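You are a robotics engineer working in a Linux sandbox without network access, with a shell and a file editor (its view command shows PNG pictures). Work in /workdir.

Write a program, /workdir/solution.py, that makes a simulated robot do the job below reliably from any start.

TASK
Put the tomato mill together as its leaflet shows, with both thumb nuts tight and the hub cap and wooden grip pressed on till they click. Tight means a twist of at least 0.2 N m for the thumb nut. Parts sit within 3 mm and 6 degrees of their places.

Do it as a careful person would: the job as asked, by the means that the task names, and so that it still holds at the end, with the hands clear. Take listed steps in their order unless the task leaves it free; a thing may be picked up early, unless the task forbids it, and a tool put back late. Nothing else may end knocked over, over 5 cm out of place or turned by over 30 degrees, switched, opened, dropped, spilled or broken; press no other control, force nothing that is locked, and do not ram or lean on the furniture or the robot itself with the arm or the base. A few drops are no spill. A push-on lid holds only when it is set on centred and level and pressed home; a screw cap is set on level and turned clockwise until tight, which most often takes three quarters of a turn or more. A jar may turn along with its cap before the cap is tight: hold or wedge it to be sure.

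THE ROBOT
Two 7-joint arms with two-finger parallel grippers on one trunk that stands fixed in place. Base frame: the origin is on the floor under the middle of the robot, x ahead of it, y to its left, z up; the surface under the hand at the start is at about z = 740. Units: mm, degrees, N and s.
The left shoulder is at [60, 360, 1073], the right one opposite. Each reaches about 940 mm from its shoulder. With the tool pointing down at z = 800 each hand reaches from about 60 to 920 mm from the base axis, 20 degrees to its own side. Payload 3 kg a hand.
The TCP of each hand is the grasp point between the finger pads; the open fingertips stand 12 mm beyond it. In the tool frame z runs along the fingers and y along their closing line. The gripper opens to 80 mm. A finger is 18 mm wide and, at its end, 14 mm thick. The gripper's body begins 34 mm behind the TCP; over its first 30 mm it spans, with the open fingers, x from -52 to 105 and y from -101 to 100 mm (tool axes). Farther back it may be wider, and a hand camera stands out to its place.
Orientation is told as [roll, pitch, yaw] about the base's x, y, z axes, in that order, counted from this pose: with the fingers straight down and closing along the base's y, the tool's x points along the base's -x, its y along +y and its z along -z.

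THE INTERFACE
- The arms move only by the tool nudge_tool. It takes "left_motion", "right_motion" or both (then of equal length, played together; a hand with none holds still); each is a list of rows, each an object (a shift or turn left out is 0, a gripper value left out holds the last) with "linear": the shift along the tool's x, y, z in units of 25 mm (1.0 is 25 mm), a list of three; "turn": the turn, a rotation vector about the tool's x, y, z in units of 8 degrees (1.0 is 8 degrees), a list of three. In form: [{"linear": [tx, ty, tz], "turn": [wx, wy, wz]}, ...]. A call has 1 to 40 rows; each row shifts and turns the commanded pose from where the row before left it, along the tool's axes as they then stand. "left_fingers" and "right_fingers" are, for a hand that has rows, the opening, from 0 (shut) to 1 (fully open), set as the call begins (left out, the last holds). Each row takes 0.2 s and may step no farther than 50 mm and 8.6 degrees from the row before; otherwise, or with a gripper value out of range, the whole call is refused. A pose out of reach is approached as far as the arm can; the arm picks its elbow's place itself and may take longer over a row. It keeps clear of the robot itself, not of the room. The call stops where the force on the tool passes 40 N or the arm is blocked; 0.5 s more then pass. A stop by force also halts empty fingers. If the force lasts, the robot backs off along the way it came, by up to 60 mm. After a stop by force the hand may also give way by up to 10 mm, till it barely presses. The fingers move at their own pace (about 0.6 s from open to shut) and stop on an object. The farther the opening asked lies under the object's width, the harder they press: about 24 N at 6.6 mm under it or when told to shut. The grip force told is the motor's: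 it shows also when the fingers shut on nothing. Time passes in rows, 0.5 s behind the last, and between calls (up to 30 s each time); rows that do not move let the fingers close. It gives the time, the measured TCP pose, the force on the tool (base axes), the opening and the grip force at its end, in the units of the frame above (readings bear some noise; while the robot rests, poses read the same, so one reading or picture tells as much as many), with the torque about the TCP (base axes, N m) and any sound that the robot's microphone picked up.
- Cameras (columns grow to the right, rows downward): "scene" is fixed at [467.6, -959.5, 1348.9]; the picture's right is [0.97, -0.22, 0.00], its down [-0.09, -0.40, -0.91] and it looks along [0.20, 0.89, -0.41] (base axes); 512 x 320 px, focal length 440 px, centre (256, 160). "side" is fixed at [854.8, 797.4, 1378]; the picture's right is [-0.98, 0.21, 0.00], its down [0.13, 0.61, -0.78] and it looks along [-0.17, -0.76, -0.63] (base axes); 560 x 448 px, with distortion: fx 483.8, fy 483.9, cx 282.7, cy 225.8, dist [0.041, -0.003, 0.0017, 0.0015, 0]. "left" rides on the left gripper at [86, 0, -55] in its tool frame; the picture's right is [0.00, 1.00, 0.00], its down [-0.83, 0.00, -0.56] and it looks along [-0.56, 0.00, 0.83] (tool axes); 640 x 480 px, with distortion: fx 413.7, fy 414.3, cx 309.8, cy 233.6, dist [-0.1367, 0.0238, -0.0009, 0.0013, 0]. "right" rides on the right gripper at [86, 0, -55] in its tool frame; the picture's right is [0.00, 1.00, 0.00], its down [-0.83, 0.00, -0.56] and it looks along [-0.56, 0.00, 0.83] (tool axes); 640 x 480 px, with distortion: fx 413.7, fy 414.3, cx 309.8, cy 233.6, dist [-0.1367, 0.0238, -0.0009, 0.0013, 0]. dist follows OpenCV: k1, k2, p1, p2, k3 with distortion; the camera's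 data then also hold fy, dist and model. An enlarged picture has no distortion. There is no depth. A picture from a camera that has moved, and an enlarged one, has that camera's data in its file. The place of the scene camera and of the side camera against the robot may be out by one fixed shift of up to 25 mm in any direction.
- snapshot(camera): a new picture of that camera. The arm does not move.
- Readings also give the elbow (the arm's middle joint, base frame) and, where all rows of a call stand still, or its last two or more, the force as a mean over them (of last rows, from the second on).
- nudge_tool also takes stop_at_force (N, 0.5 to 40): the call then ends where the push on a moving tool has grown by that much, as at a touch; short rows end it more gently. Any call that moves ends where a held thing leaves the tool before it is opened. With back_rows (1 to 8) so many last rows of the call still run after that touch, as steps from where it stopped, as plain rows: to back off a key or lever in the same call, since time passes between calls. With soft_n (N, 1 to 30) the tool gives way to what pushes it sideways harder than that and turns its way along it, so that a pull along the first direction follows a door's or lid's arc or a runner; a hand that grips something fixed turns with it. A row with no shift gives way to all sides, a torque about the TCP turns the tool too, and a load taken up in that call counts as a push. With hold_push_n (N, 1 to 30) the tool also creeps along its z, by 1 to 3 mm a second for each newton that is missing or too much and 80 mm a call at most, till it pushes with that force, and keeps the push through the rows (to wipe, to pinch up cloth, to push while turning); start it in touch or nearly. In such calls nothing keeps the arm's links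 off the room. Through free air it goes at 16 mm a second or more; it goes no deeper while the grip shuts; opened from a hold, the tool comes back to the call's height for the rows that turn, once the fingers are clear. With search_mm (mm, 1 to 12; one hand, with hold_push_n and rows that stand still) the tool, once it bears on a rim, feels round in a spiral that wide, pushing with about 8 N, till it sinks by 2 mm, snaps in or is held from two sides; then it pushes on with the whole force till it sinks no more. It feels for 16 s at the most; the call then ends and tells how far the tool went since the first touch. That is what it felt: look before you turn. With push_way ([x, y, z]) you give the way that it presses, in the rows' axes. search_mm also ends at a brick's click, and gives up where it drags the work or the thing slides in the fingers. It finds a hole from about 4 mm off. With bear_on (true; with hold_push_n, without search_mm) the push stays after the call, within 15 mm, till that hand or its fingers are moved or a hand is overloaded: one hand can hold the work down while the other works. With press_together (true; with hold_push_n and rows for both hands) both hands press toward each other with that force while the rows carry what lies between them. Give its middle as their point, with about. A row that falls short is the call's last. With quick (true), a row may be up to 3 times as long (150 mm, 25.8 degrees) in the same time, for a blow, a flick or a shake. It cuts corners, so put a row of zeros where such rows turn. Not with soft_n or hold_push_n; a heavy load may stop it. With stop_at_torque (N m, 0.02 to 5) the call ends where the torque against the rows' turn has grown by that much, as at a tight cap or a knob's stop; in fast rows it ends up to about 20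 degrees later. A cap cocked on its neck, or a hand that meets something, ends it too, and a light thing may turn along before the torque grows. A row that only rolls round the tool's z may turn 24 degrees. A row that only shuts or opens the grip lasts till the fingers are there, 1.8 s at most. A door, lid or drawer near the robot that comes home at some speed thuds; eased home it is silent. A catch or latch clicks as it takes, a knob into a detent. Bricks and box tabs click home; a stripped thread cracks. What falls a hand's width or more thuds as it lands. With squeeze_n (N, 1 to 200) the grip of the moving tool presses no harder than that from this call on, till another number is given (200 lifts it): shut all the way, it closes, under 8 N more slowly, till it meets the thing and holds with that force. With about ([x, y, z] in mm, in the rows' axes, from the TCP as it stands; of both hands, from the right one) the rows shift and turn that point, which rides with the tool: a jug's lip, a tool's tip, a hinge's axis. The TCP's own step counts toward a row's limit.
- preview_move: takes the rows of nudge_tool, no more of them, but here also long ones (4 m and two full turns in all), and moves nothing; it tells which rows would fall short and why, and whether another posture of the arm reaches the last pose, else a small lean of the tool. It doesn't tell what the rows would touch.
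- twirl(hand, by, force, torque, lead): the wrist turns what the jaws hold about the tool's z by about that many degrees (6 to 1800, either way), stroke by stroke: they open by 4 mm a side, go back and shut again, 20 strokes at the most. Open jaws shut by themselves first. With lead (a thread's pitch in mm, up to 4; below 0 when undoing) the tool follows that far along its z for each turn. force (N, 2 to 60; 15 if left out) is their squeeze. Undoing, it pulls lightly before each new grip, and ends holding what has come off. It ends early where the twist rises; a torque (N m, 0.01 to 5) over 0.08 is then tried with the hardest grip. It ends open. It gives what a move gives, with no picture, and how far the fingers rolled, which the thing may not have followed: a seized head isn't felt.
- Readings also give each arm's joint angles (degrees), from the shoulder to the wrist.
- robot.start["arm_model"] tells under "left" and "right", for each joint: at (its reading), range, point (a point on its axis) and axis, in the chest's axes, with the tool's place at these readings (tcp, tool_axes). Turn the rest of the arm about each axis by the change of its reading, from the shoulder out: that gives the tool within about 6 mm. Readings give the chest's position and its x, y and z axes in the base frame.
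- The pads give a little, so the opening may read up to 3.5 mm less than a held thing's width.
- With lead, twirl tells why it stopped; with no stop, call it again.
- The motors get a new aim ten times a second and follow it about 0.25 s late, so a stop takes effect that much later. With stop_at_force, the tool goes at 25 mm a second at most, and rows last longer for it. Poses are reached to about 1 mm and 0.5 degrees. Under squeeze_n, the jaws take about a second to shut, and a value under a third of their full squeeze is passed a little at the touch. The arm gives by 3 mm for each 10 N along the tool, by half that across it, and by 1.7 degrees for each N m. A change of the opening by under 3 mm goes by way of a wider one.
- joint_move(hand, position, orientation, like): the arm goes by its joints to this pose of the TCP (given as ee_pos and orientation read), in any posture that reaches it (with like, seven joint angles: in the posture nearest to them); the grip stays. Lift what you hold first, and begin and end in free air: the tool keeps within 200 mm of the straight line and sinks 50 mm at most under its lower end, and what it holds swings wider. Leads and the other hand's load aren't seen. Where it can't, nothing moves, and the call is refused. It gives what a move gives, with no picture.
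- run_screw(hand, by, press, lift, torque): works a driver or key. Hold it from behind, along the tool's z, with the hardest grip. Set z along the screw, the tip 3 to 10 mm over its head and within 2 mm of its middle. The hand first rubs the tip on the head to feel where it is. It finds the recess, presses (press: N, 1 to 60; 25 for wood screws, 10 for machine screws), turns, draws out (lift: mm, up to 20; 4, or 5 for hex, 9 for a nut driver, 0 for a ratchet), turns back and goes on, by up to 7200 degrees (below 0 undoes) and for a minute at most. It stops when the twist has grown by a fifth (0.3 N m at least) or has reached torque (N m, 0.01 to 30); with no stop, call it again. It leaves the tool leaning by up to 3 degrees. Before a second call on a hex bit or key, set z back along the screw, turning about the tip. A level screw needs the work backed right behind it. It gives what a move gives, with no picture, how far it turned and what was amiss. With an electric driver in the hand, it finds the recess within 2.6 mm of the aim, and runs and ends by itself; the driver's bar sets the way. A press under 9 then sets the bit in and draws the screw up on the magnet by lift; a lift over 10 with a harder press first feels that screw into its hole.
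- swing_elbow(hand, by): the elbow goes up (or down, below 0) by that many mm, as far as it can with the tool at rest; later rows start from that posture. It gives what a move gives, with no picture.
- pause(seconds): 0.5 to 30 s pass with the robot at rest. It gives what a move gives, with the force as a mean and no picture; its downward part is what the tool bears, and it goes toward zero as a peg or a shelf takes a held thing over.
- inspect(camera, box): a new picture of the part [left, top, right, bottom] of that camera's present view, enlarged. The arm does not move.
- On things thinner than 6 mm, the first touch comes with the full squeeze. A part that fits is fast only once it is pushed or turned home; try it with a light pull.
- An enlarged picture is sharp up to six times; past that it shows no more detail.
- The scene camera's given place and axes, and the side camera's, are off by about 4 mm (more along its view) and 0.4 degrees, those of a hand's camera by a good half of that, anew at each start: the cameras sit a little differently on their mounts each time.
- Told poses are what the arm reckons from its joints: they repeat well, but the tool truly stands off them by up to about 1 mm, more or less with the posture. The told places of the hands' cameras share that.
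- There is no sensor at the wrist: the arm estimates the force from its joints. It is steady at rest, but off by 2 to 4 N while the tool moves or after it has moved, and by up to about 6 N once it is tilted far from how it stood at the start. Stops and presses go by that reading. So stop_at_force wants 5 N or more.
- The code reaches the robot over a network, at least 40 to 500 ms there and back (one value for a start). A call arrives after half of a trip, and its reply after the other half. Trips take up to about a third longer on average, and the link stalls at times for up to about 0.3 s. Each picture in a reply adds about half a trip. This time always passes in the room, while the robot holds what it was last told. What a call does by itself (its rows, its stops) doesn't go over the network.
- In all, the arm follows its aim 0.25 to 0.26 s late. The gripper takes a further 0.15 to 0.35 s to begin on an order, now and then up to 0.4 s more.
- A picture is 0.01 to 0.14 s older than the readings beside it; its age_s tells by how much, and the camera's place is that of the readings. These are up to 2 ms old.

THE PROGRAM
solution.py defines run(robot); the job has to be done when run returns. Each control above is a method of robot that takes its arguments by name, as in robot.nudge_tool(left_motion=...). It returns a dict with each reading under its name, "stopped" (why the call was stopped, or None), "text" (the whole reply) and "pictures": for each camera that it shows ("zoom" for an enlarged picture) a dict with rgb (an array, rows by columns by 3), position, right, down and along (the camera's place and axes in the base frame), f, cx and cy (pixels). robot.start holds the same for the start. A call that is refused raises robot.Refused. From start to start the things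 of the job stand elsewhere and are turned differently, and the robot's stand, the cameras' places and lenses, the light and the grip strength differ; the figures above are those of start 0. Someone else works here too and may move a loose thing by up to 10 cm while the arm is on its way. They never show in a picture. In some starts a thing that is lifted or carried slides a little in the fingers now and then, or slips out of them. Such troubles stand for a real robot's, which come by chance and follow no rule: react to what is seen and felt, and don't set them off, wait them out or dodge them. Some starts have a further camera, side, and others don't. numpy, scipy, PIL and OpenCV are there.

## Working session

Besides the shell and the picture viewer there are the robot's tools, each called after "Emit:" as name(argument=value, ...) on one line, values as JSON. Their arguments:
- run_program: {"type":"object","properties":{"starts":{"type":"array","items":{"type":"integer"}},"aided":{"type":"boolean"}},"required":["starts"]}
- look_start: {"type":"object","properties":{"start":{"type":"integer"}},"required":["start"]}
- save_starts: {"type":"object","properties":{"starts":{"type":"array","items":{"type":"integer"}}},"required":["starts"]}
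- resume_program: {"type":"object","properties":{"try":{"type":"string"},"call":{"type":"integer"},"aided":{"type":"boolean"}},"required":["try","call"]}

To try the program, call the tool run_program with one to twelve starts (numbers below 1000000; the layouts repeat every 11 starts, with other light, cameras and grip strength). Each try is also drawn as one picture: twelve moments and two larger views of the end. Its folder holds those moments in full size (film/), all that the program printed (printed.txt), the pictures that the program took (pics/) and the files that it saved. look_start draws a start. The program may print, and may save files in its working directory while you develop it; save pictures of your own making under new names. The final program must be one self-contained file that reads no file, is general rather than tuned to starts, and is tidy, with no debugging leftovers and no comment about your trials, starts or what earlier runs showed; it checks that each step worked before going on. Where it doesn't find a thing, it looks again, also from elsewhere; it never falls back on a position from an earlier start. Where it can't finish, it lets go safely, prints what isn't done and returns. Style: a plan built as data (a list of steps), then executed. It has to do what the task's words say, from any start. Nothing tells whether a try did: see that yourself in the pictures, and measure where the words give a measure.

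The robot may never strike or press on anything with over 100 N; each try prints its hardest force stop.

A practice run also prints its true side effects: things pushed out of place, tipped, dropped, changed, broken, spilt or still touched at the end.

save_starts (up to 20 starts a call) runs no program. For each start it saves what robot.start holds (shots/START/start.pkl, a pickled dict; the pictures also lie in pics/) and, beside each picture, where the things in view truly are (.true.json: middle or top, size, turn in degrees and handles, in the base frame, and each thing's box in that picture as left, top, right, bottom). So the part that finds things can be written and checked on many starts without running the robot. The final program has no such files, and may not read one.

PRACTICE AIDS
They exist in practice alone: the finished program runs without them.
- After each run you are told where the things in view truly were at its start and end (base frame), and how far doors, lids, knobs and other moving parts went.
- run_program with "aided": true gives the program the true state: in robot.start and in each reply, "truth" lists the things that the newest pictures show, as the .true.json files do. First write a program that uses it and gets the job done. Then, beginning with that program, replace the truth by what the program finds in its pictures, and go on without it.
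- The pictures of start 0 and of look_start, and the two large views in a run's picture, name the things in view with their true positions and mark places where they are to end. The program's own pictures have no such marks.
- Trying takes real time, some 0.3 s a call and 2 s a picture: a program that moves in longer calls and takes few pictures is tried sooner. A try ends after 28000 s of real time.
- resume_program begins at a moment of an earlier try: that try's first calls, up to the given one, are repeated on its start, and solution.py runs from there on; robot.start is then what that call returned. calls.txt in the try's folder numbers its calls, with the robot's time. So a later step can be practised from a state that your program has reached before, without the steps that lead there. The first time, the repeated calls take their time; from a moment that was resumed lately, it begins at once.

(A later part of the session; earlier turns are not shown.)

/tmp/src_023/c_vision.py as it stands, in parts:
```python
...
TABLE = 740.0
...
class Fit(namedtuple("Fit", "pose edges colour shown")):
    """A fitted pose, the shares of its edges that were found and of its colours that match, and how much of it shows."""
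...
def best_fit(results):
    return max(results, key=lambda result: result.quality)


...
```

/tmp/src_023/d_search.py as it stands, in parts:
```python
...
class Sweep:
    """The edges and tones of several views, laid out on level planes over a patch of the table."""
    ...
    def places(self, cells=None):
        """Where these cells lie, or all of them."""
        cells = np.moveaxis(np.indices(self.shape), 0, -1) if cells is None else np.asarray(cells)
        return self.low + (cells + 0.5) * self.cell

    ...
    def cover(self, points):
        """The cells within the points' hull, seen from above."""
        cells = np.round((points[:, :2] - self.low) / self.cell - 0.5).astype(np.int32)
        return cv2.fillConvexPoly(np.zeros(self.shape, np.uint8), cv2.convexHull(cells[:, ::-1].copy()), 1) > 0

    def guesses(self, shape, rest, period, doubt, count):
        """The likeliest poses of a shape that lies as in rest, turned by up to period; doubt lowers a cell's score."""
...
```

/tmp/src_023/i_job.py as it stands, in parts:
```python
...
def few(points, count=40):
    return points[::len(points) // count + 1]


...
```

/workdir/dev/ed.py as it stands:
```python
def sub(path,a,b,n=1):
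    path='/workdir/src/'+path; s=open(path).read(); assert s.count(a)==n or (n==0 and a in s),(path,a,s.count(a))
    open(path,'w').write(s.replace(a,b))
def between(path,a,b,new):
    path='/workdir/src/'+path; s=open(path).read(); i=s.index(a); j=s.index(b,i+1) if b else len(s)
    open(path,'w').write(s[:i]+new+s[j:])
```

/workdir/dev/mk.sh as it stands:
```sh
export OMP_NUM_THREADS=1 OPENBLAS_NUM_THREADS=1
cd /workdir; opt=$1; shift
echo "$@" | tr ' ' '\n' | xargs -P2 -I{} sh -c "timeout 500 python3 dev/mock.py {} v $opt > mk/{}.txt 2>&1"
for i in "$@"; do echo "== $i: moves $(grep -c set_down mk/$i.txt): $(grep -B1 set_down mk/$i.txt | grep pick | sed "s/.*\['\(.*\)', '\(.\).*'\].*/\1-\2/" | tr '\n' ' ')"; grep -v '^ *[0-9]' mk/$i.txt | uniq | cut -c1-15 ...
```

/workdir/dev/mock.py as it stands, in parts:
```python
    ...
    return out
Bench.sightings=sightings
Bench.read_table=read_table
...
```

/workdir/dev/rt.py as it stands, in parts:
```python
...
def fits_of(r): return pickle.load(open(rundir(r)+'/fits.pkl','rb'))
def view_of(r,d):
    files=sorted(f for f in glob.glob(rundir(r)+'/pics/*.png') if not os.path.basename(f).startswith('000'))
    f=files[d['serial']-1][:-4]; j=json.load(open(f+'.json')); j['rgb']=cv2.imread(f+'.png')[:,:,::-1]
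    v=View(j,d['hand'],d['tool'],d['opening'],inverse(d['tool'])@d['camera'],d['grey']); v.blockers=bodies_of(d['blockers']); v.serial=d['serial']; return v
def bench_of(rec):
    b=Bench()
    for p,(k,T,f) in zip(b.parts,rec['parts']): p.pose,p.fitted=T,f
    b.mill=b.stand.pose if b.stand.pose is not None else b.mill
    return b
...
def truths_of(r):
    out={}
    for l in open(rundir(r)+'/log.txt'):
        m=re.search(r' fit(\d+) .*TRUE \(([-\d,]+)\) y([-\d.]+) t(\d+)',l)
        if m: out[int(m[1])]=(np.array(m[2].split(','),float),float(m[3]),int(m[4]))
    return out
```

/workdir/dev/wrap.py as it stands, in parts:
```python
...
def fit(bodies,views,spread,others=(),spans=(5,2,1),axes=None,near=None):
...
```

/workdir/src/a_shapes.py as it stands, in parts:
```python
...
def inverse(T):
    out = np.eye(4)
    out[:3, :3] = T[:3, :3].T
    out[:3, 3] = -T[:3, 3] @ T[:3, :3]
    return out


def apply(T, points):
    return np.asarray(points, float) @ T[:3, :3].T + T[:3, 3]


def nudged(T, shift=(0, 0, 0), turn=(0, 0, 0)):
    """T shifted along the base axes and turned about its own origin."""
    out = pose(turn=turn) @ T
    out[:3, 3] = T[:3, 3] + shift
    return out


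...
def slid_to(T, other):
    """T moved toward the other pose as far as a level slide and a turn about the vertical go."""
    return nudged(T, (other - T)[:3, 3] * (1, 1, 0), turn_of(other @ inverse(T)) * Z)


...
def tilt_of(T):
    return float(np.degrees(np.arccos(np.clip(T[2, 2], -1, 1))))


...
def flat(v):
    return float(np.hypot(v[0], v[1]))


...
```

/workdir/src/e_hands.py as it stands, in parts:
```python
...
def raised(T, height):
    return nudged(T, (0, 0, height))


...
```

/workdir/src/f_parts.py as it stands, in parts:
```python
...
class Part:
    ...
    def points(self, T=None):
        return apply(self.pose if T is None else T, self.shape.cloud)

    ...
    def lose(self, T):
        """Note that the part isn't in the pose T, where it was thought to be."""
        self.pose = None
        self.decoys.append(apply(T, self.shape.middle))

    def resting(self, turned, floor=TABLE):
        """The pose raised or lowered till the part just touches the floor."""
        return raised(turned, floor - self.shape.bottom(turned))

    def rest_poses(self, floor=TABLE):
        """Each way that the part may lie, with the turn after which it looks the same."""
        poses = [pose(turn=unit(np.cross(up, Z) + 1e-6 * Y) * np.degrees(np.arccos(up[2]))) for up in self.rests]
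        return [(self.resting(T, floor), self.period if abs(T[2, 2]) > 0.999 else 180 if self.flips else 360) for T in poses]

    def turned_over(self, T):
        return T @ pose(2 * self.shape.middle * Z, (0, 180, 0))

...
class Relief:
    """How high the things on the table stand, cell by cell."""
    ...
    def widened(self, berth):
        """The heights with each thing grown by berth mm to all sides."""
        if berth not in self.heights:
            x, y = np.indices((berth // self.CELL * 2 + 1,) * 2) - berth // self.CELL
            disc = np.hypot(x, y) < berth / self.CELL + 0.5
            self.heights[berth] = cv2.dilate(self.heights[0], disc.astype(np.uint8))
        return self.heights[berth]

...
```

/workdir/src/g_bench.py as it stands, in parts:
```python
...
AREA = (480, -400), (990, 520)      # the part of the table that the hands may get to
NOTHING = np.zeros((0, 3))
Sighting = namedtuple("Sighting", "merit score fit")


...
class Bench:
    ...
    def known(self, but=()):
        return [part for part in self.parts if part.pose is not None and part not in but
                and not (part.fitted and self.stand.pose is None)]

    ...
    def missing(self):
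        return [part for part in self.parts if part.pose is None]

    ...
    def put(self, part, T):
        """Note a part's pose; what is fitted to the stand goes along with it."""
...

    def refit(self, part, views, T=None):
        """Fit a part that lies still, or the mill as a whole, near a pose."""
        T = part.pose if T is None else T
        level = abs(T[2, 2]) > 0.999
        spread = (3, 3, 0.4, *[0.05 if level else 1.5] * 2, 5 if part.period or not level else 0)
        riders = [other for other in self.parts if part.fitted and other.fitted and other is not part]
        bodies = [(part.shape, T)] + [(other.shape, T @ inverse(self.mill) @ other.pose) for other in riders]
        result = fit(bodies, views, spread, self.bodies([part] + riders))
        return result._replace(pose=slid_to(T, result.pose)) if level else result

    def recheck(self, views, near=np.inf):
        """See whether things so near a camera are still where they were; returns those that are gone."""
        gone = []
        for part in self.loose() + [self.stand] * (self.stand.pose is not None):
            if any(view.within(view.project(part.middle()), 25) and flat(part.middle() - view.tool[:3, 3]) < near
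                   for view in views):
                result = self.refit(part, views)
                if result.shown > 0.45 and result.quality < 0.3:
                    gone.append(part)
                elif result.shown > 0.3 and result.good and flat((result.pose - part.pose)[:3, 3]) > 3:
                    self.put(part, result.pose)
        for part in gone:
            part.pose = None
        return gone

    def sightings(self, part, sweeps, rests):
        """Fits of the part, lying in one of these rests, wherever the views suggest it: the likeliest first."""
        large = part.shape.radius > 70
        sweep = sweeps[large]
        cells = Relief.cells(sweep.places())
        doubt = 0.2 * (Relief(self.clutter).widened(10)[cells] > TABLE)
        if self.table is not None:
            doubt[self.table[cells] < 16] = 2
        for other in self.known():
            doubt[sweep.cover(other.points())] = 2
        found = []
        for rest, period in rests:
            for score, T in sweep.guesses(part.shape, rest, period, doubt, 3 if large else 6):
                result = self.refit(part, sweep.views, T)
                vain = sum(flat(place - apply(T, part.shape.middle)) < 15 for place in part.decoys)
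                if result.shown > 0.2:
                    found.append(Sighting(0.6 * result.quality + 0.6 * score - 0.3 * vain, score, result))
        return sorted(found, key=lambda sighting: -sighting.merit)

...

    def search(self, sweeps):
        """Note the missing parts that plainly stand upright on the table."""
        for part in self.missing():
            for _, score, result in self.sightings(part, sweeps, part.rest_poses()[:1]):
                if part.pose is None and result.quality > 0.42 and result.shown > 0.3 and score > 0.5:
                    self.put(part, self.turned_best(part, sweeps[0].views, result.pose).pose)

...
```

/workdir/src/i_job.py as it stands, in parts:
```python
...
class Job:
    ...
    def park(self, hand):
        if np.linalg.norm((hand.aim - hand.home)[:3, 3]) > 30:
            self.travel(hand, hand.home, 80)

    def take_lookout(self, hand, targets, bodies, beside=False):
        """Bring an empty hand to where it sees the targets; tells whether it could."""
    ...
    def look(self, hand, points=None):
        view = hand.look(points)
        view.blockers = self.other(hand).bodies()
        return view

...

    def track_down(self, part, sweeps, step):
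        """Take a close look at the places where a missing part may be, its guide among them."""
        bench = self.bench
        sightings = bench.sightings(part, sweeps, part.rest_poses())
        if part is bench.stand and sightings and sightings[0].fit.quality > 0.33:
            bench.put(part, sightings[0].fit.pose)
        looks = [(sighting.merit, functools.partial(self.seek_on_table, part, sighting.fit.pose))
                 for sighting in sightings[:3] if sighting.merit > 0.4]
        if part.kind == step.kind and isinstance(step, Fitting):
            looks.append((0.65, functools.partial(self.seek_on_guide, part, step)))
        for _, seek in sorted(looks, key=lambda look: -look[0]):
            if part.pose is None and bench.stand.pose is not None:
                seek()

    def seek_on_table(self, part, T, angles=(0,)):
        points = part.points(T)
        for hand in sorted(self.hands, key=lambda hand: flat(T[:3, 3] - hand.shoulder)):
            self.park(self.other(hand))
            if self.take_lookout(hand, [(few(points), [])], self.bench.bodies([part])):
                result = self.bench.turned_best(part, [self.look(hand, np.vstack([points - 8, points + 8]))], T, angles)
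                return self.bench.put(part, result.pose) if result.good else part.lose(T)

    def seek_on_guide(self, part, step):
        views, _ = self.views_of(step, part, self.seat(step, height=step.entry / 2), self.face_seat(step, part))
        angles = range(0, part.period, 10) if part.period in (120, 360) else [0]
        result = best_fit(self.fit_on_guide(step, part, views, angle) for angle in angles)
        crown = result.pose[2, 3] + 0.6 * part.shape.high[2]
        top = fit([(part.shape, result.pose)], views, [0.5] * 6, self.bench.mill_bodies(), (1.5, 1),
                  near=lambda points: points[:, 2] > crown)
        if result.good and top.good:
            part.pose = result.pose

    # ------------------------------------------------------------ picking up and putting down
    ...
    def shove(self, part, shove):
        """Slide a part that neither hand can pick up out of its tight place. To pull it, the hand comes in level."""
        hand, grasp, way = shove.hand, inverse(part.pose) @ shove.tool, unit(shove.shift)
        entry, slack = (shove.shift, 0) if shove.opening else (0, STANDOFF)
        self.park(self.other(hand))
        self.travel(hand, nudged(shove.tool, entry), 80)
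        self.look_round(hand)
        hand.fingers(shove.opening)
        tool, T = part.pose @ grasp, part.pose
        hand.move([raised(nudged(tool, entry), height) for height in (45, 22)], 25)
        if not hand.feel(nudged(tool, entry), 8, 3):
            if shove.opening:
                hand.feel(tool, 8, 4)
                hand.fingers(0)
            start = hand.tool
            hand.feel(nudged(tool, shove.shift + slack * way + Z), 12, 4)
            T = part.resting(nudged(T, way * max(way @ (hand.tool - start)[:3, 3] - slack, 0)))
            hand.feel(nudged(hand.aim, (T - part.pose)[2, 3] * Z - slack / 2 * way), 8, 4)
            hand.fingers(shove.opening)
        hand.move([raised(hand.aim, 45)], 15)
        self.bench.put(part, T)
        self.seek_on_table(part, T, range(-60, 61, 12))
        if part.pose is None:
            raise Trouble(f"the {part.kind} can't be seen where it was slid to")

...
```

```bash
cd /workdir; python3 - <<'E'
import glob,re,collections,numpy as np
q=collections.defaultdict(list)
for f in sorted(glob.glob('runs/02[0-4]_*/log.txt')):
    for l in open(f):
        m=re.search(r'refit look_close (\w+)\S* .*e([\d.]+) c([\d.]+) s([\d.]+)',l)
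        if m: q[m[1]].append(float(m[2])*min(1,float(m[3])/.3))
for k,v in q.items(): print(k,len(v),np.percentile(v,[0,10,50,90]).round(2))
for f in sorted(glob.glob('runs/0*/log.txt')):
    L=open(f).read().split('\n')
    for i,l in enumerate(L):
        if 'TROUBLE' in l and 'slipped' in l:
            print(f[5:-8],re.sub(r' +',' ',l)[:70],'|',re.sub(r' +',' ',L[i-1])[:90],'|',next((re.sub(r' +',' ',x)[-60:] for x in L[i:i+40] if 'sightings' in x and 'TRUE' in x),''))
E
sed -n 1,240p src/c_vision.py
```

```text
bridge 35 [0.03 0.78 0.82 0.87]
sleeve 38 [0.86 0.89 0.9  0.93]
stand 22 [0.45 0.47 0.55 0.58]
cup 21 [0.34 0.66 0.72 0.74]
bowl 22 [0.41 0.44 0.62 0.69]
spindle 39 [0.12 0.56 0.61 0.64]
sieve 38 [0.4  0.58 0.75 0.93]
spring 29 [0.2  0.57 0.63 0.67]
nut 31 [0.76 0.82 0.87 0.89]
crank 13 [0.65 0.68 0.73 0.77]
cap 17 [0.71 0.78 0.88 0.89]
grip 32 [0.54 0.65 0.84 0.92]
018_start3  176.8 #67 TROUBLE the bowl slipped out of the fingers |  176.8 #67 . l 39 (770.0,307.7,919.6) (-23.4,-0.1,67.3) F (0.8,1.6,-1.1) w 0.0 STOP stoppe | 
018_start3  768.7 #432 TROUBLE the bridge slipped out of the fingers |  768.7 #432 . l 2 (590.8,-16.8,767.3) (0.2,0.0,-91.0) F (1.5,0.4,1.1) w 0.0  | 
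018_start4  147.5 #66 TROUBLE the cup slipped out of the fingers |  147.5 #66 . l 2 (633.2,259.6,805.0) (-0.1,-0.1,-74.8) F (-0.9,1.6,1.0) w 0.0 STOP stopped | 
018_start5  383.3 #169 TROUBLE the sieve slipped out of the fingers |  383.3 #169 . r 1 (691.1,-69.0,776.6) (0.1,38.0,175.0) F (-0.4,-1.0,-0.5) w 0.0 STOP stopp | 
018_start5  834.7 #418 TROUBLE the bridge slipped out of the fingers |  834.7 #418 . l 2 (640.5,263.1,768.1) (0.2,-0.1,-89.8) F (0.7,-0.3,1.5) w 7.4  | 
018_start6  591.4 #293 TROUBLE the spring slipped out of the fingers |  591.4 #293 . l 16 (741.8,10.1,952.0) (-0.4,-0.7,-2.0) F (0.3,-0.4,2.6) w 0.0 STOP stopped | 
020_start12  417.1 #248 TROUBLE the grip slipped out of the fingers |  417.1 #248 . r 16 (629.8,-38.4,803.1) (-0.1,26.0,-179.9) F (0.5,-0.1,0.3) w 0.0 STOP stop |  m0.59 sc0.59 q0.39 TRUE (682,-87,758) y-142.0 t0 z(740,776)
021_start11  281.9 #154 TROUBLE the sieve slipped out of the fingers |  281.9 #154 . r 23 (682.0,10.2,871.7) (-0.1,37.2,-137.2) F (0.9,0.7,1.3) w 0.0 STOP stoppe | t0 m0.55 sc0.66 q0.26 TRUE (752,2,751) y34.0 t153 z(717,785)
023_start16  386.3 #222 TROUBLE the spindle slipped out of the fingers |  386.3 #222 . l 12 (698.0,47.5,957.2) (-0.2,-0.6,-10.3) F (1.5,0.9,0.7) w 0.0 J(20,35,8,86 | m0.42 sc0.48 q0.22 TRUE (601,78,751) y-170.0 t103 z(691,811)
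024_start16  589.6 #366 TROUBLE the sleeve slipped out of the fingers |  589.6 #366 . l 4 {'stop_at_force': 14} (646.5,154.0,776.1) (0.2,-0.1,-27.0) F (0.6,-0.7,- | m0.62 sc0.74 q0.30 TRUE (646,154,751) y139.0 t180 z(740,762)
024_start16 1085.3 #572 TROUBLE the nut slipped out of the fingers | 1085.3 #572 . l 16 (630.2,65.9,770.7) (0.0,-0.1,-17.7) F (-0.8,0.6,0.8) w 0.0 J(30,42,-2,1 | 90 m0.59 sc0.62 q0.35 TRUE (625,51,747) y-33.0 t0 z(740,754)


# ---------------------------------------------------------------- pictures

TABLE = 740.0
CAMERA = pose((86, 0, -55)) @ pose(turn=(0, -34.2, 0)) @ pose(turn=(0, 0, 90))   # in the tool frame
# Colours as log(red / green) and log(blue / green) against the table's grey, and how far they may stray.
TONES = {"red": (1.25, -0.05, 0.55), "brass": (0.25, -1.2, 0.5), "wood": (0.33, -0.5, 0.2),
         "steel": (0, 0, 0.16), "wire": (0, 0, 0.16), "white": (0.03, -0.05, 0.12), "black": (0, 0, 0.35)}


def finger_bodies(tool, opening):
    return [(FINGER, tool @ pose(turn=(0, 0, angle)) @ pose((0, opening / 2, 0))) for angle in (0, 180)]


def in_sight(points, eye, bodies):
    """Which of the points none of the bodies hides from the eye."""
    seen = np.ones(len(points), bool)
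    rays = unit(points - eye)
    for shape, T in bodies:
        arm = apply(T, shape.middle) - eye
        doubtful = seen & (arm @ arm - (rays @ arm) ** 2 < shape.radius ** 2)
        if doubtful.any():
            back = inverse(T)
            seen[doubtful] = ~shape.hides(apply(back, points[doubtful]), apply(back, eye))
    return seen


class View:
    """A picture of a hand's camera, with the hand's pose and opening when it was taken."""

    def __init__(self, picture, hand, tool, opening, mount=CAMERA, grey=None):
        self.image = np.asarray(picture["rgb"], np.float32)
        self.focal = np.array([picture["f"], picture.get("fy") or picture["f"]], float)
        self.centre = np.array([picture["cx"], picture["cy"]], float) - 0.5
        self.lens = np.zeros(5) if picture.get("dist") is None else np.array(picture["dist"], float)
        self.size = np.array(self.image.shape[1::-1])
        self.hand, self.tool, self.opening, self.grey, self.blockers = hand, tool, opening, grey, []
        self.smooth = cv2.GaussianBlur(self.image, (0, 0), max(0.7, self.focal[0] / 1500))
        self.mount_at(mount)

    def mount_at(self, mount):
        self.camera = self.tool @ mount
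        self.shift(np.eye(4))
        self.fingers = finger_bodies(self.tool, self.opening)
        self.free = np.ones(self.image.shape[:2], np.uint8)
        for shape, T in self.fingers:
            for solid in shape.solids:
                spots = self.project(apply(T, solid.edges(4)[:, 0]), keep=True)
                cv2.fillConvexPoly(self.free, cv2.convexHull(np.round(spots).astype(np.int32)), 0)

    def shift(self, move):
        self.camera = move @ self.camera
        self.eye, self.back = self.camera[:3, 3], inverse(self.camera)

    def project(self, points, keep=False):
        """Pixels of points; those behind the camera or far off its view are sent out of the picture."""
        p = apply(self.back, points)
        depth = np.maximum(p[..., 2], 1)
        x, y = p[..., 0] / depth, p[..., 1] / depth
        k1, k2, p1, p2, _ = self.lens
        r2 = np.minimum(x * x + y * y, 1.7)
        gain = 1 + k1 * r2 + k2 * r2 * r2
        spots = np.stack([x * gain + 2 * p1 * x * y + p2 * (r2 + 2 * x * x),
                          y * gain + p1 * (r2 + 2 * y * y) + 2 * p2 * x * y], -1) * self.focal + self.centre
        return spots if keep else np.where((p[..., 2] > 20)[..., None], spots, -1000)

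    def within(self, spots, border=3):
        return ((spots >= border) & (spots < self.size - 1 - border)).all(-1)

    def sample(self, spots, image=None):
        shape = spots.shape[:-1]
        grid = spots.reshape(len(spots), -1, 2).astype(np.float32)
        out = cv2.remap(self.smooth if image is None else image, grid, None, cv2.INTER_LINEAR,
                        borderMode=cv2.BORDER_REPLICATE)
        return out.reshape(shape + out.shape[2:])

    def sees(self, points, bodies):
        """Which of the points lie in the picture and aren't hidden by the fingers or the bodies."""
        seen = self.within(self.project(points))
        seen[seen] = in_sight(points[seen], self.eye, self.fingers + self.blockers + bodies)
        return seen

    def tone(self, colours, tone):
        """How well colours of this picture go with the named tone, from 0 to 1."""
        red, blue, spread = TONES[tone]
        c = np.log((colours + 6) / (self.grey + 6))
        off_red, off_blue = c[..., 0] - c[..., 1] - red, c[..., 2] - c[..., 1] - blue
        match = np.exp(-(off_red ** 2 + off_blue ** 2) / (2 * spread ** 2))
        if tone == "black":
            match = match * np.clip((-0.25 - c[..., 1]) / 0.35, 0, 1)
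        if tone == "white":
            match = match * np.clip((c[..., 1] + 0.35) / 0.35, 0, 1)
        return match


# ---------------------------------------------------------------- fitting a model to pictures

REACH = 14      # samples on either side of an edge


class Fit(namedtuple("Fit", "pose edges colour shown")):
    """A fitted pose, the shares of its edges that were found and of its colours that match, and how much of it shows."""

    @property
    def quality(self):
        return self.edges * min(1.0, self.colour / 0.3)

    @property
    def good(self):
        return self.quality > 0.38 and self.shown > 0.04


def profiles(view, points, ways, span):
    """Edge strength across each model edge, within span mm, and how a shift of the point moves across it."""
    spots = view.project(points)
    slopes = np.stack([view.project(points + 0.1 * axis) - spots for axis in (X, Y, Z)], -1) / 0.1
    along = np.einsum("nij,nj->ni", slopes, ways)
    weight = np.linalg.norm(along, axis=1)
    along = unit(along)
    across = along[:, ::-1] * (1, -1)
    gradient = np.einsum("ni,nij->nj", across, slopes)
    scale = np.linalg.norm(gradient, axis=1)
    blur = max(1.0, view.focal[0] / 900)
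    pitch = np.maximum(span * scale / (REACH - 2), 0.6 * blur)
    offsets = np.arange(-REACH - 1, REACH + 2)[None, :, None] * pitch[:, None, None] * across[:, None]
    reach = np.maximum(0.4 * scale, 0.9)[:, None, None] * along[:, None]
    colours = sum(view.sample(spots[:, None] + offsets + k * reach) for k in (-1, 0, 1)) / 3
    level = np.sqrt(colours.mean(-1)[:, 1:-1] + 20)
    change = np.linalg.norm(colours[:, 2:] - colours[:, :-2], axis=-1) / level
    floor = max(0.3, 2.0 * np.percentile(change, 30))
    return change, floor, gradient / scale[:, None], pitch / scale, np.minimum(weight / scale, 1), 1 / scale


def peaks(change, floor, pitch):
    """The four strongest edges of each profile: their offsets in mm and their strengths."""
    before, here, after = change[:, :-2], change[:, 1:-1], change[:, 2:]
    top = np.where((here > before) & (here >= after), here, 0)
    best = np.argsort(-top, 1)[:, :4]
    before, here, after, top = (np.take_along_axis(v, best, 1) for v in (before, here, after, top))
    offset = best + 1 - REACH + np.clip(0.5 * (before - after) / np.minimum(before - 2 * here + after, -1e-6), -0.5, 0.5)
    strength = top ** 2 / (top ** 2 + floor ** 2) * (0.35 + 0.65 * top / (top[:, :1] + 1e-6))
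    return offset * pitch[:, None], strength


def fit_edges(edges, T, views, spread, spans, axes=None):
    """Move the pose T till the model's edges lie on the pictures' edges.

    edges(view, T) gives the visible edges in the model's frame. spread is how far T may be out: three
    shifts and three turns along the axes given (the base's, if none). Returns the pose and the share
    of the edges that were found.
    """
    basis = np.kron(np.eye(2), np.eye(3) if axes is None else axes[:3, :3]) * np.maximum(spread, 1e-3)
    start, state, found = T, np.zeros(6), 0.0
    for turn, span in enumerate(spans):
        rows = []
        if turn < 2:
            models = [edges(view, T) for view in views]
        for view, (points, ways) in zip(views, models):
            if len(points) > 5:
                arms = points @ T[:3, :3].T
                change, floor, gradient, pitch, weight, pixel = profiles(view, arms + T[:3, 3], ways @ T[:3, :3].T, span)
                slope = np.hstack([gradient, np.radians(np.cross(arms, gradient))]) @ basis
                rows.append((slope, *peaks(change, floor, pitch), weight, pixel))
        if not rows:
            break
        slope, offset, strength, weight, pixel = (np.concatenate(v) for v in zip(*rows))
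        count, step = len(slope), np.zeros(6)
        grain = np.maximum(0.7 * pixel, 0.15)
        if turn == 0:
            step = best_step(slope, offset, strength * weight[:, None], span)
        for width in np.geomspace(max(span / 5, 0.3), max(span / 12, 0.2), 6):
            width = np.maximum(width, grain)
            miss = offset - (slope @ step)[:, None]
            share = strength * np.exp(-0.5 * (miss / width[:, None]) ** 2)
            total = share.sum(1)
            trust = weight * total / (total + 0.25) / width ** 2 * min(1.0, 16 * len(rows) / count)
            normal = slope.T @ (slope * trust[:, None]) + np.eye(6)
            pull = slope.T @ (trust * (share * miss).sum(1) / (total + 1e-9)) - (state + step)
            step = step + np.linalg.solve(normal, pull)
        miss = (offset - (slope @ step)[:, None]) / np.maximum(grain * 1.3, 0.35)[:, None]
        found = float(np.average((strength * np.exp(-0.5 * miss ** 2)).max(1), weights=weight + 1e-6))
        state = state + step
        move = basis @ state
        T = nudged(start, move[:3], move[3:])
    return T, found


def best_step(slope, offset, strength, span):
    """The step that meets the most edges, out of a grid over the three ways that move them most."""
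    every = max(1, len(slope) // 250)
    slope, offset, strength = slope[::every], offset[::every], strength[::every]
    sizes, ways = np.linalg.eigh(slope.T @ slope / len(slope))
    width = span / 7
    ladders = []
    for size, way in zip(np.sqrt(np.maximum(sizes[-3:], 1e-9)), ways.T[-3:]):
        limit = min(2.5, span / (1.4 * size))
        rungs = int(min(limit * size * 1.4 / width, 7))
        ladders.append(np.outer(np.linspace(-limit, limit, 2 * rungs + 1) * (rungs > 0), way))
    steps = (ladders[0][:, None, None] + ladders[1][None, :, None] + ladders[2][None, None]).reshape(-1, 6)
    grid = np.linspace(-2 * span, 2 * span, 85)
    table = (strength[:, :, None] * np.exp(-0.5 * ((offset[:, :, None] - grid) / width) ** 2)).max(1)
    cells = np.clip(np.round((steps @ slope.T - grid[0]) / (grid[1] - grid[0])), 0, 84).astype(int)
    return steps[np.argmax(table[np.arange(len(slope)), cells].mean(1) - 0.004 * (steps ** 2).sum(1))]


def fit(bodies, views, spread, others=(), spans=(5, 2, 1), axes=None, near=None):
    """Fit the bodies as one to the views, and tell the first one's pose.

    others are bodies that may hide them; near, if given, picks the points of theirs that count.
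    """
    start = bodies[0][1]
    members = [(shape, inverse(start) @ T) for shape, T in bodies]

    def pick(view, T, points, most):
        """Of points in the first body's frame, a fair sample, and which of that sample the view shows."""
        wanted = np.flatnonzero(near(apply(T, points))) if near else np.arange(len(points))
        wanted = wanted[::view.within(view.project(apply(T, points[wanted]))).sum() // most + 1]
        return wanted, view.sees(apply(T, points[wanted]), [(shape, T @ at) for shape, at in members] + others)

    def edges(view, T):
        lines = [(shape.outline(apply(inverse(T @ at), view.eye)), at) for shape, at in members]
        points = np.vstack([apply(at, points) for (points, _), at in lines])
        ways = np.vstack([ways @ at[:3, :3].T for (_, ways), at in lines])
        wanted, seen = pick(view, T, points, 600)
        return points[wanted[seen]], ways[wanted[seen]]

    T, found = fit_edges(edges, start, views, spread, spans, axes)
    shape, matches, shown = bodies[0][0], [np.zeros(0)], 0.0
    for view in views:
        front = np.flatnonzero(dots(unit(apply(inverse(T), view.eye) - shape.skin), shape.normals) > 0.25)
        wanted, seen = pick(view, T, shape.skin[front] + 0.3 * shape.normals[front], 150)
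        shown, seen = max(shown, seen.sum() / max(len(seen), 1)), front[wanted[seen]]
        for tone in set(shape.tones[seen]):
            spots = view.project(apply(T, shape.skin[seen[shape.tones[seen] == tone]]))
            matches.append(view.tone(view.sample(spots), tone))
    matches = np.concatenate(matches)
    return Fit(T, found, float(matches.mean()) if len(matches) else 0.0, shown)
```

```bash
cd /workdir; cat dev/rt.py; cat > /tmp/e.py <<'E'
exec(open('/workdir/dev/ed.py').read())
sub('f_parts.py','''    def turned_over(self, T):''','''    def leaning_poses(self):
        """Ways in which a large part may lean on something low, each with the turn after which it looks the same."""
        return [(self.resting(nudged(T, turn=tilt * way)), 360) for T, period in self.rest_poses() for tilt in (12, 25)
                for way in ((X, -X, Y, -Y) if period else (X,)) if self.shape.radius > 30]

    def turned_over(self, T):''')
between('g_bench.py','    def refit(self','    def recheck(','''    def refit(self, part, views, T=None, free=False):
        """Fit a part that lies still, or the mill as a whole, near a pose; with free, its height and tilt too."""
        T = part.pose if T is None else T
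        level = abs(T[2, 2]) > 0.999 and not free
        spread = (3, 3, 3, 5, 5, 5) if free else (3, 3, 0.4, *[0.05 if level else 1.5] * 2, 5 if part.period or not level else 0)
        riders = [other for other in self.parts if part.fitted and other.fitted and other is not part]
        bodies = [(part.shape, T)] + [(other.shape, T @ inverse(self.mill) @ other.pose) for other in riders]
        result = fit(bodies, views, spread, self.bodies([part] + riders))
        return result._replace(pose=slid_to(T, result.pose)) if level else result

''')
between('g_bench.py','    def sightings(self','    def search(self','''    def doubt(self, part, sweep, rest):
        """For each cell, how unlikely it is that the part lies there so."""
        cells, bottom = Relief.cells(sweep.places()), part.shape.bottom(rest)
        doubt = 0.2 * (Relief(self.clutter).widened(10)[cells] > TABLE) + 0.05 * (bottom > TABLE + 1)
        if self.table is not None:
            doubt[self.table[cells] < 16] = 2
        for other in self.known():
            top = PLATE if other is self.stand else other.points()[:, 2].max()
            if top > bottom + 1 or other.kind == part.kind:
                doubt[sweep.cover(other.points())] = 2
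        return doubt

    def sightings(self, part, sweeps, rests):
        """Fits of the part, lying in one of these rests, wherever the views suggest it: the likeliest first."""
        large = part.shape.radius > 70
        sweep, found = sweeps[large], []
        for rest, period in rests:
            for score, T in sweep.guesses(part.shape, rest, period, self.doubt(part, sweep, rest), 3 if large else 6):
                result = self.refit(part, sweep.views, T)
                vain = sum(flat(place - apply(T, part.shape.middle)) < 15 for place in part.decoys)
                if result.shown > 0.2:
                    found.append(Sighting(0.6 * result.quality + 0.6 * score - 0.3 * vain, score, result))
        return sorted(found, key=lambda sighting: -sighting.merit)

    def turned_best(self, part, views, T, angles=(0,)):
        """The best fit at these turns about the vertical; a bowl's faint ears are looked for all round."""
        angles = range(0, 180, 7) if part.kind == "bowl" else angles
        return best_fit(self.refit(part, views, nudged(T, turn=angle * Z)) for angle in angles)

    def search_about(self, part, views, T):
        """The best fit near the pose T of the part lying any way, be it on the table or on something low."""
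        middle, reach = apply(T, part.shape.middle)[:2], part.shape.radius + 45
        sweep = Sweep(views, middle - reach, middle + reach, 3 if part.shape.radius > 70 else 1.5)
        astray = 2 * (np.linalg.norm(sweep.places() - middle, axis=-1) > 35)
        results, plain = [self.refit(part, views, T)], part.rest_poses()
        for k, (rest, period) in enumerate(plain + part.rest_poses(TABLE + 12) + part.rest_poses(PLATE) + part.leaning_poses()):
            for _, guess in sweep.guesses(part.shape, rest, period, astray + self.doubt(part, sweep, raised(rest, 20)), 2):
                result = self.refit(part, views, guess, free=k >= len(plain))
                results.append(result._replace(edges=result.edges - 0.05 * (k >= len(plain))))
        return best_fit(results)

''')
sub('g_bench.py','''NOTHING = np.zeros((0, 3))
''','''NOTHING = np.zeros((0, 3))
PLATE = TABLE + 18      # the top of the stand's plate
''')
E
python3 /tmp/e.py
```

```text
exec(open('/workdir/dev/vt.py').read())
SH=dict(SHAPES,FINGER=FINGER,PALM=PALM)
def bodies_of(l): return [(SH[k],T) for k,T in l]
def rundir(r): return glob.glob(f'/workdir/runs/{r}')[0]
def fits_of(r): return pickle.load(open(rundir(r)+'/fits.pkl','rb'))
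def view_of(r,d):
    files=sorted(f for f in glob.glob(rundir(r)+'/pics/*.png') if not os.path.basename(f).startswith('000'))
    f=files[d['serial']-1][:-4]; j=json.load(open(f+'.json')); j['rgb']=cv2.imread(f+'.png')[:,:,::-1]
    v=View(j,d['hand'],d['tool'],d['opening'],inverse(d['tool'])@d['camera'],d['grey']); v.blockers=bodies_of(d['blockers']); v.serial=d['serial']; return v
def bench_of(rec):
    b=Bench()
    for p,(k,T,f) in zip(b.parts,rec['parts']): p.pose,p.fitted=T,f
    b.mill=b.stand.pose if b.stand.pose is not None else b.mill
    return b
import re
def truths_of(r):
    out={}
    for l in open(rundir(r)+'/log.txt'):
        m=re.search(r' fit(\d+) .*TRUE \(([-\d,]+)\) y([-\d.]+) t(\d+)',l)
        if m: out[int(m[1])]=(np.array(m[2].split(','),float),float(m[3]),int(m[4]))
    return out
```

```bash
cd /workdir; export OMP_NUM_THREADS=1 OPENBLAS_NUM_THREADS=1; cat > /tmp/sa.py <<'E'
exec(open('/workdir/dev/rt.py').read())
for r in sys.argv[1:]:
    F=fits_of(r); TR=truths_of(r); rec=None; n=0; last=None
    for i,f in enumerate(F):
        if f['who']=='search': rec=f
        elif f['up']=='turned_best' and rec and len(rec['missing'])==1 and len(f['views'])==1 and f['views'][0]['zoom'] and f['bodies'][0][0]==rec['missing'][0] and f['views'][0]['serial']!=last and i in TR:
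            last=f['views'][0]['serial']; n+=1
            if n>4: break
            b=bench_of(rec); part=next(p for p in b.missing() if p.kind==rec['missing'][0]); views=[view_of(r,d) for d in f['views']+rec['views']]
            T=f['bodies'][0][1]; t=time.time(); res=b.search_about(part,views,T); dt=time.time()-t
            close=b.refit(part,views[:1],res.pose)
            print(r,i,part.kind,'guess',apply(T,part.shape.middle).round(),round(tilt_of(T)),'q%.2f'%Fit(*f['result']).quality,'->',apply(res.pose,part.shape.middle).round(1),round(tilt_of(res.pose)),'q%.2f'%res.quality,'close %.2f'%close.quality,'%.0fs'%dt,'TRUE',TR[i],flush=True)
E
(python3 /tmp/sa.py 024_start3 021_start11 > /tmp/o1 2>&1 &); python3 /tmp/sa.py 024_start16 023_start16 020_start12; sleep 20; cat /tmp/o1
```

```text
024_start16 138 sieve guess [642. 143. 751.] 0 q0.72 -> [641.7 142.9 750.5] 0 q0.64 close 0.72 6s TRUE (array([642., 143., 750.]), -59.0, 0)
024_start16 207 spindle guess [667.  14. 791.] 0 q0.61 -> [666.6  13.7 791. ] 0 q0.60 close 0.60 17s TRUE (array([660.,  18., 791.]), -38.0, 0)
024_start16 266 sleeve guess [687. 150. 751.] 0 q0.87 -> [687.2 150.6 751. ] 0 q0.73 close 0.87 1s TRUE (array([687., 151., 751.]), 152.0, 180)
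024_start16 301 sleeve guess [647. 152. 751.] 0 q0.88 -> [686.9 150.2 751. ] 0 q0.58 close 0.11 1s TRUE (array([687., 151., 751.]), 152.0, 180)
023_start16 277 spindle guess [615.  42. 791.] 0 q0.20 -> [601.3  76.4 751.4] 103 q0.51 close 0.63 17s TRUE (array([601.,  78., 751.]), -170.0, 103)
023_start16 278 spindle guess [873.  64. 791.] 0 q0.07 -> [833.1  56.1 802.2] 23 q0.19 close 0.00 20s TRUE (array([601.,  78., 751.]), -170.0, 103)
023_start16 279 spindle guess [615.  29. 791.] 0 q0.18 -> [617.2  43.2 791. ] 0 q0.26 close 0.21 18s TRUE (array([601.,  78., 751.]), -170.0, 103)
023_start16 379 spindle guess [588.  10. 791.] 0 q0.16 -> [601.3  15.7 751.4] 102 q0.26 close 0.26 24s TRUE (array([601.,  78., 751.]), -170.0, 103)
020_start12 310 grip guess [683. -89. 758.] 0 q0.61 -> [682.3 -87.8 757.8] 0 q0.63 close 0.87 1s TRUE (array([682., -87., 758.]), -142.0, 0)
020_start12 670 grip guess [ 703. -100.  758.] 0 q0.70 -> [702.4 -99.1 757.8] 0 q0.66 close 0.94 1s TRUE (array([702., -99., 758.]), -118.0, 0)
024_start3 152 sieve guess [644.  38. 752.] 153 q0.31 -> [644.8  37.5 764.2] 1 q0.60 close 0.63 6s TRUE (array([644.,  38., 764.]), 165.0, 0)
024_start3 153 sieve guess [635.  41. 751.] 153 q0.39 -> [644.8  37.4 764.8] 1 q0.62 close 0.63 6s TRUE (array([644.,  38., 764.]), 165.0, 0)
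024_start3 193 sieve guess [904. 101. 751.] 154 q0.14 -> [929.2  93.5 766.9] 136 q0.25 close 0.19 7s TRUE (array([645.,  40., 764.]), 162.0, 0)
024_start3 194 sieve guess [585. 413. 751.] 153 q0.16 -> [561.3 412.4 751.3] 153 q0.20 close 0.23 6s TRUE (array([645.,  40., 764.]), 162.0, 0)
021_start11 125 spindle guess [729. -53. 791.] 0 q0.62 -> [729.5 -52.7 791. ] 0 q0.59 close 0.62 18s TRUE (array([729., -44., 791.]), -86.0, 0)
021_start11 162 sieve guess [755.   4. 750.] 0 q0.37 -> [752.4   1.  751.4] 153 q0.63 close 0.73 7s TRUE (array([752.,   2., 751.]), 34.0, 153)
021_start11 163 sieve guess [774. -10. 750.] 0 q0.20 -> [752.2   1.  751.2] 153 q0.60 close 0.70 7s TRUE (array([752.,   2., 751.]), 34.0, 153)
021_start11 164 sieve guess [586. 418. 750.] 0 q0.26 -> [557.8 410.3 751.4] 153 q0.27 close 0.32 6s TRUE (array([752.,   2., 751.]), 34.0, 153)
```

```bash
cd /workdir; export OMP_NUM_THREADS=1 OPENBLAS_NUM_THREADS=1; cat > /tmp/e.py <<'E'
exec(open('/workdir/dev/ed.py').read())
between('i_job.py','    def track_down(','    def seek_on_guide(','''    def track_down(self, part, sweeps, step):
        """Take a close look at the places where a missing part may be, its guide among them."""
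        bench, looks, places = self.bench, [], []
        if part is bench.stand:
            for sighting in bench.sightings(part, sweeps, part.rest_poses())[:1]:
                if sighting.fit.quality > 0.33:
                    bench.put(part, sighting.fit.pose)
        elif bench.stand.pose is not None:
            for merit, _, result in bench.sightings(part, sweeps, part.rest_poses() + part.rest_poses(PLATE)):
                place = apply(result.pose, part.shape.middle)
                if merit > 0.42 and len(looks) < 3 and all(flat(place - other) > 25 for other in places):
                    places.append(place)
                    looks.append((merit, functools.partial(self.seek_on_table, part, result.pose, sweeps[0].views)))
            if part.kind == step.kind and isinstance(step, Fitting):
                looks.append((0.65, functools.partial(self.seek_on_guide, part, step)))
        for _, seek in sorted(looks, key=lambda look: -look[0]):
            if part.pose is None:
                seek()

    def seek_on_table(self, part, T, views=()):
        """Look closely for a part at about the pose T; other views of the place help to tell how it lies."""
        points = part.points(T)
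        for hand in sorted(self.hands, key=lambda hand: flat(T[:3, 3] - hand.shoulder)):
            self.park(self.other(hand))
            if self.take_lookout(hand, [(few(points), [])], self.bench.bodies([part])):
                view = self.look(hand, np.vstack([points - 20, points + 20]))
                result = self.bench.turned_best(part, [view], T)
                if result.quality < 0.55 or self.bench.perched(part, T):
                    result = self.bench.search_about(part, [view, *views], result.pose)
                return self.bench.put(part, result.pose) if result.good else part.lose(T)

''')
sub('i_job.py','self.seek_on_table(part, T, range(-60, 61, 12))','self.seek_on_table(part, T)')
sub('i_job.py',' or self.bench.perched(part, T):',' or part.perched(T):')
sub('f_parts.py','''    def leaning_poses(self):''','''    def perched(self, T):
        """Whether the part, in this pose, is off the table."""
        return self.shape.bottom(T) > TABLE + 2

    def leaning_poses(self):''')
sub('g_bench.py','''        cells, bottom = Relief.cells(sweep.places()), part.shape.bottom(rest)
        doubt = 0.2 * (Relief(self.clutter).widened(10)[cells] > TABLE) + 0.05 * (bottom > TABLE + 1)''','''        cells = Relief.cells(sweep.places())
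        doubt = 0.2 * (Relief(self.clutter).widened(10)[cells] > TABLE) + 0.05 * part.perched(rest)''')
sub('g_bench.py','if top > bottom + 1 or','if top > part.shape.bottom(rest) + 1 or')
between('g_bench.py','        results, plain = [self.refit','        return best_fit(results)','''        results = [self.refit(part, views, T)] * (not part.perched(T))
        rests = [(*rest, floor > TABLE) for floor in (TABLE, TABLE + 12, PLATE) for rest in part.rest_poses(floor)]
        for rest, period, free in rests + [(*rest, True) for rest in part.leaning_poses()]:
            doubt = astray + self.doubt(part, sweep, part.resting(rest, PLATE))
            for _, guess in sweep.guesses(part.shape, rest, period, doubt, 2):
                result = self.refit(part, views, guess, free)
                results.append(result._replace(edges=result.edges - 0.05 * free))
''')
sub('g_bench.py','''        results = [self.refit(part, views, T)] * (not part.perched(T))
''','''        results = [self.refit(part, views, part.resting(T))]
''')
E
python3 /tmp/e.py; grep -n "def search_about" -A16 src/g_bench.py; cat >> dev/mock.py.new <<'E'
E
rm dev/mock.py.new; sed -i 's/^Bench.sightings=sightings/Bench.sightings=sightings\nBench.search_about=lambda b,part,views,T: best_fit([b.refit(part,views,T)]+[s.fit for s in sightings(b,part,None,None) if flat(apply(s.fit.pose,part.shape.middle)-apply(T,part.shape.middle))<35])/' dev/mock.py; (sh dev/mk.sh slip 207 208 209 210 211 212 213 204 > /tmp/mk1.txt 2>&1 &) ; sleep 420; cat /tmp/mk1.txt
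```

```text
124:    def search_about(self, part, views, T):
125-        """The best fit near the pose T of the part lying any way, be it on the table or on something low."""
126-        middle, reach = apply(T, part.shape.middle)[:2], part.shape.radius + 45
127-        sweep = Sweep(views, middle - reach, middle + reach, 3 if part.shape.radius > 70 else 1.5)
128-        astray = 2 * (np.linalg.norm(sweep.places() - middle, axis=-1) > 35)
129-        results = [self.refit(part, views, part.resting(T))]
130-        rests = [(*rest, floor > TABLE) for floor in (TABLE, TABLE + 12, PLATE) for rest in part.rest_poses(floor)]
131-        for rest, period, free in rests + [(*rest, True) for rest in part.leaning_poses()]:
132-            doubt = astray + self.doubt(part, sweep, part.resting(rest, PLATE))
133-            for _, guess in sweep.guesses(part.shape, rest, period, doubt, 2):
134-                result = self.refit(part, views, guess, free)
135-                results.append(result._replace(edges=result.edges - 0.05 * free))
136-        return best_fit(results)
137-
138-    def search(self, sweeps):
139-        """Note the missing parts that plainly stand upright on the table."""
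140-        for part in self.missing():
== 207: moves 4: bridge-l spring-r spindle-r 
   ** slip sieve [855. -84. 761.] -1.0
   ** pushes for sieve [(2225, 'r', 0, 26, [-3.0, 20.0], ['spring']), (2295, 'r', 0, 26, [20.0, -2.0], ['spindle'])]
   ** pushes for sieve [(2079, 'r', 0, 26, [-3.0, 20.0], []), (2230, 'r', 0, 26, [-7.0, 39.0], ['grip'])]
   !! dropped sieve 193.0
   ** pushes for sieve [(2066, 'r', 0, 26, [-3.0, 20.0], []), (2074, 'r', 0, 26, [-8.0, 18.0], [])]
   !! dropped sieve 195.0
   ** pushes for sieve [(2131, 'r', 0, 26, [-8.0, 18.0], []), (2304, 'r', 0, 26, [18.0, 8.0], ['spindle'])]
   !! dropped sieve 195.7
   ** pushes for sieve [(2321, 'r', 0, 26, [46.0, 39.0], ['spindle']), (2329, 'r', 0, 26, [31.0, 26.0], ['spindle'])]
   ** pushes for sieve [(2079, 'r', 0, 26, [46.0, 39.0], []), (2086, 'r', 0, 26, [31.0, 26.0], [])]
   !! dropped sieve 192.9
   ** pushes for sieve [(2061, 'r', 0, 26, [15.0, 13.0], []), (2066, 'r', 0, 26, [11.0, 16.0], [])]
== 208: moves 8: bridge-l sleeve-l sieve-r spindle-r sleeve-r spring-r grip-r 
   ** slip bridge [586. 248. 754.] 0.0
   !! dropped bridge 8.2
   !! hand left hits bridge 2.9 [640. 302. 772.]
START 10 time 1009 calls 540 pics 132 cpu 39 fitted 13
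== 209: moves 11: bridge-l cup-l spindle-r grip-r nut-l sieve-l sieve-l spring-r nut-r cap-r 
   ** slip cup [670. 268. 781.] 0.0
   !! hand left hits cup 1.4 [648. 273. 822.]
   !! hand left hits cup 0.8 [621. 322. 815.]
   !! hand left hits cup 0.9 [621. 322. 805.]
   ** slip sieve [629.  65. 761.] -1.0
   ** slip sieve [636.  58. 761.] -1.0
START 0 time 1168 calls 638 pics 154 cpu 67 fitted 13
== 210: moves 6: bridge-l sleeve-l spindle-r sieve-r spring-r grip-r 
   ** slip bowl [877. 351. 740.] 1.0
START 1 time 943 calls 502 pics 126 cpu 37 fitted 13
== 211: moves 9: bridge-l spindle-r grip-r sleeve-l sieve-r spring-r bridge-l grip-r 
   ** slip spindle [660. 170. 740.] 1.0
   ** slip spindle [669. 214. 740.] 1.0
   ** slip grip [723.   2. 752.] 0.0
START 2 time 1080 calls 594 pics 148 cpu 68 fitted 13
== 212: moves 10: sieve-r spindle-r sleeve-l nut-l sleeve-l spring-r grip-r cap-r 
   ** slip bridge [587. -14. 754.] 0.0
   ** slip sieve [ 620. -154.  740.] 1.0
   ** slip sieve [501.  59. 740.] 1.0
   ** slip spindle [711. -24. 740.] 1.0
   ** slip sleeve [683.  98. 740.] 1.0
   ** pushes for sleeve [(185, 'l', 33, 28, [-78.0, 18.0], ['nut']), (185, 'l', 33, 28, [-80.0, -3.0], ['nut'])]
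   ** pushes for sleeve [(32, 'l', 33, 28, [-60.0, -2.0], []), (35, 'l', 33, 28, [-40.0, -1.0], [])]
   !! dropped bridge 8.2
   !! hand left hits bridge 2.8 [661. 357. 772.]
   ** slip crank [696. -30. 740.] 1.0
START 3 time 1273 calls 707 pics 177 cpu 106 fitted 13
== 213: moves 3: bridge-l spindle-r 
   ** slip sieve [840. -50. 761.] -1.0
   ** pushes for sieve [(2301, 'r', 0, 26, [16.0, 12.0], ['spindle']), (2307, 'r', 0, 26, [32.0, 24.0], ['spindle'])]
   ** pushes for sieve [(2053, 'r', 0, 26, [16.0, 12.0], []), (2059, 'r', 0, 26, [32.0, 24.0], [])]
   !! dropped sieve 194.4
   ** pushes for sieve [(2049, 'r', 0, 26, [20.0, 2.0], []), (2052, 'r', 0, 26, [19.0, 7.0], [])]
   !! dropped sieve 193.6
   ** pushes for sieve [(2046, 'r', 0, 26, [20.0, 2.0], []), (2046, 'r', 0, 26, [19.0, 7.0], [])]
   !! dropped sieve 193.6
   ** pushes for sieve [(2046, 'r', 0, 26, [20.0, 2.0], []), (2046, 'r', 0, 26, [19.0, 7.0], [])]
   !! dropped sieve 193.6
   ** pushes for sieve [(2046, 'r', 0, 26, [20.0, 2.0], []), (2046, 'r', 0, 26, [19.0, 7.0], [])]
   !! dropped sieve 193.6
== 204: moves 7: bridge-l sieve-r spindle-r spring-r grip-r cap-r cap-r 
   ** slip cap [701.  -3. 750.] 0.0
START 6 time 984 calls 520 pics 129 cpu 39 fitted 13
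```

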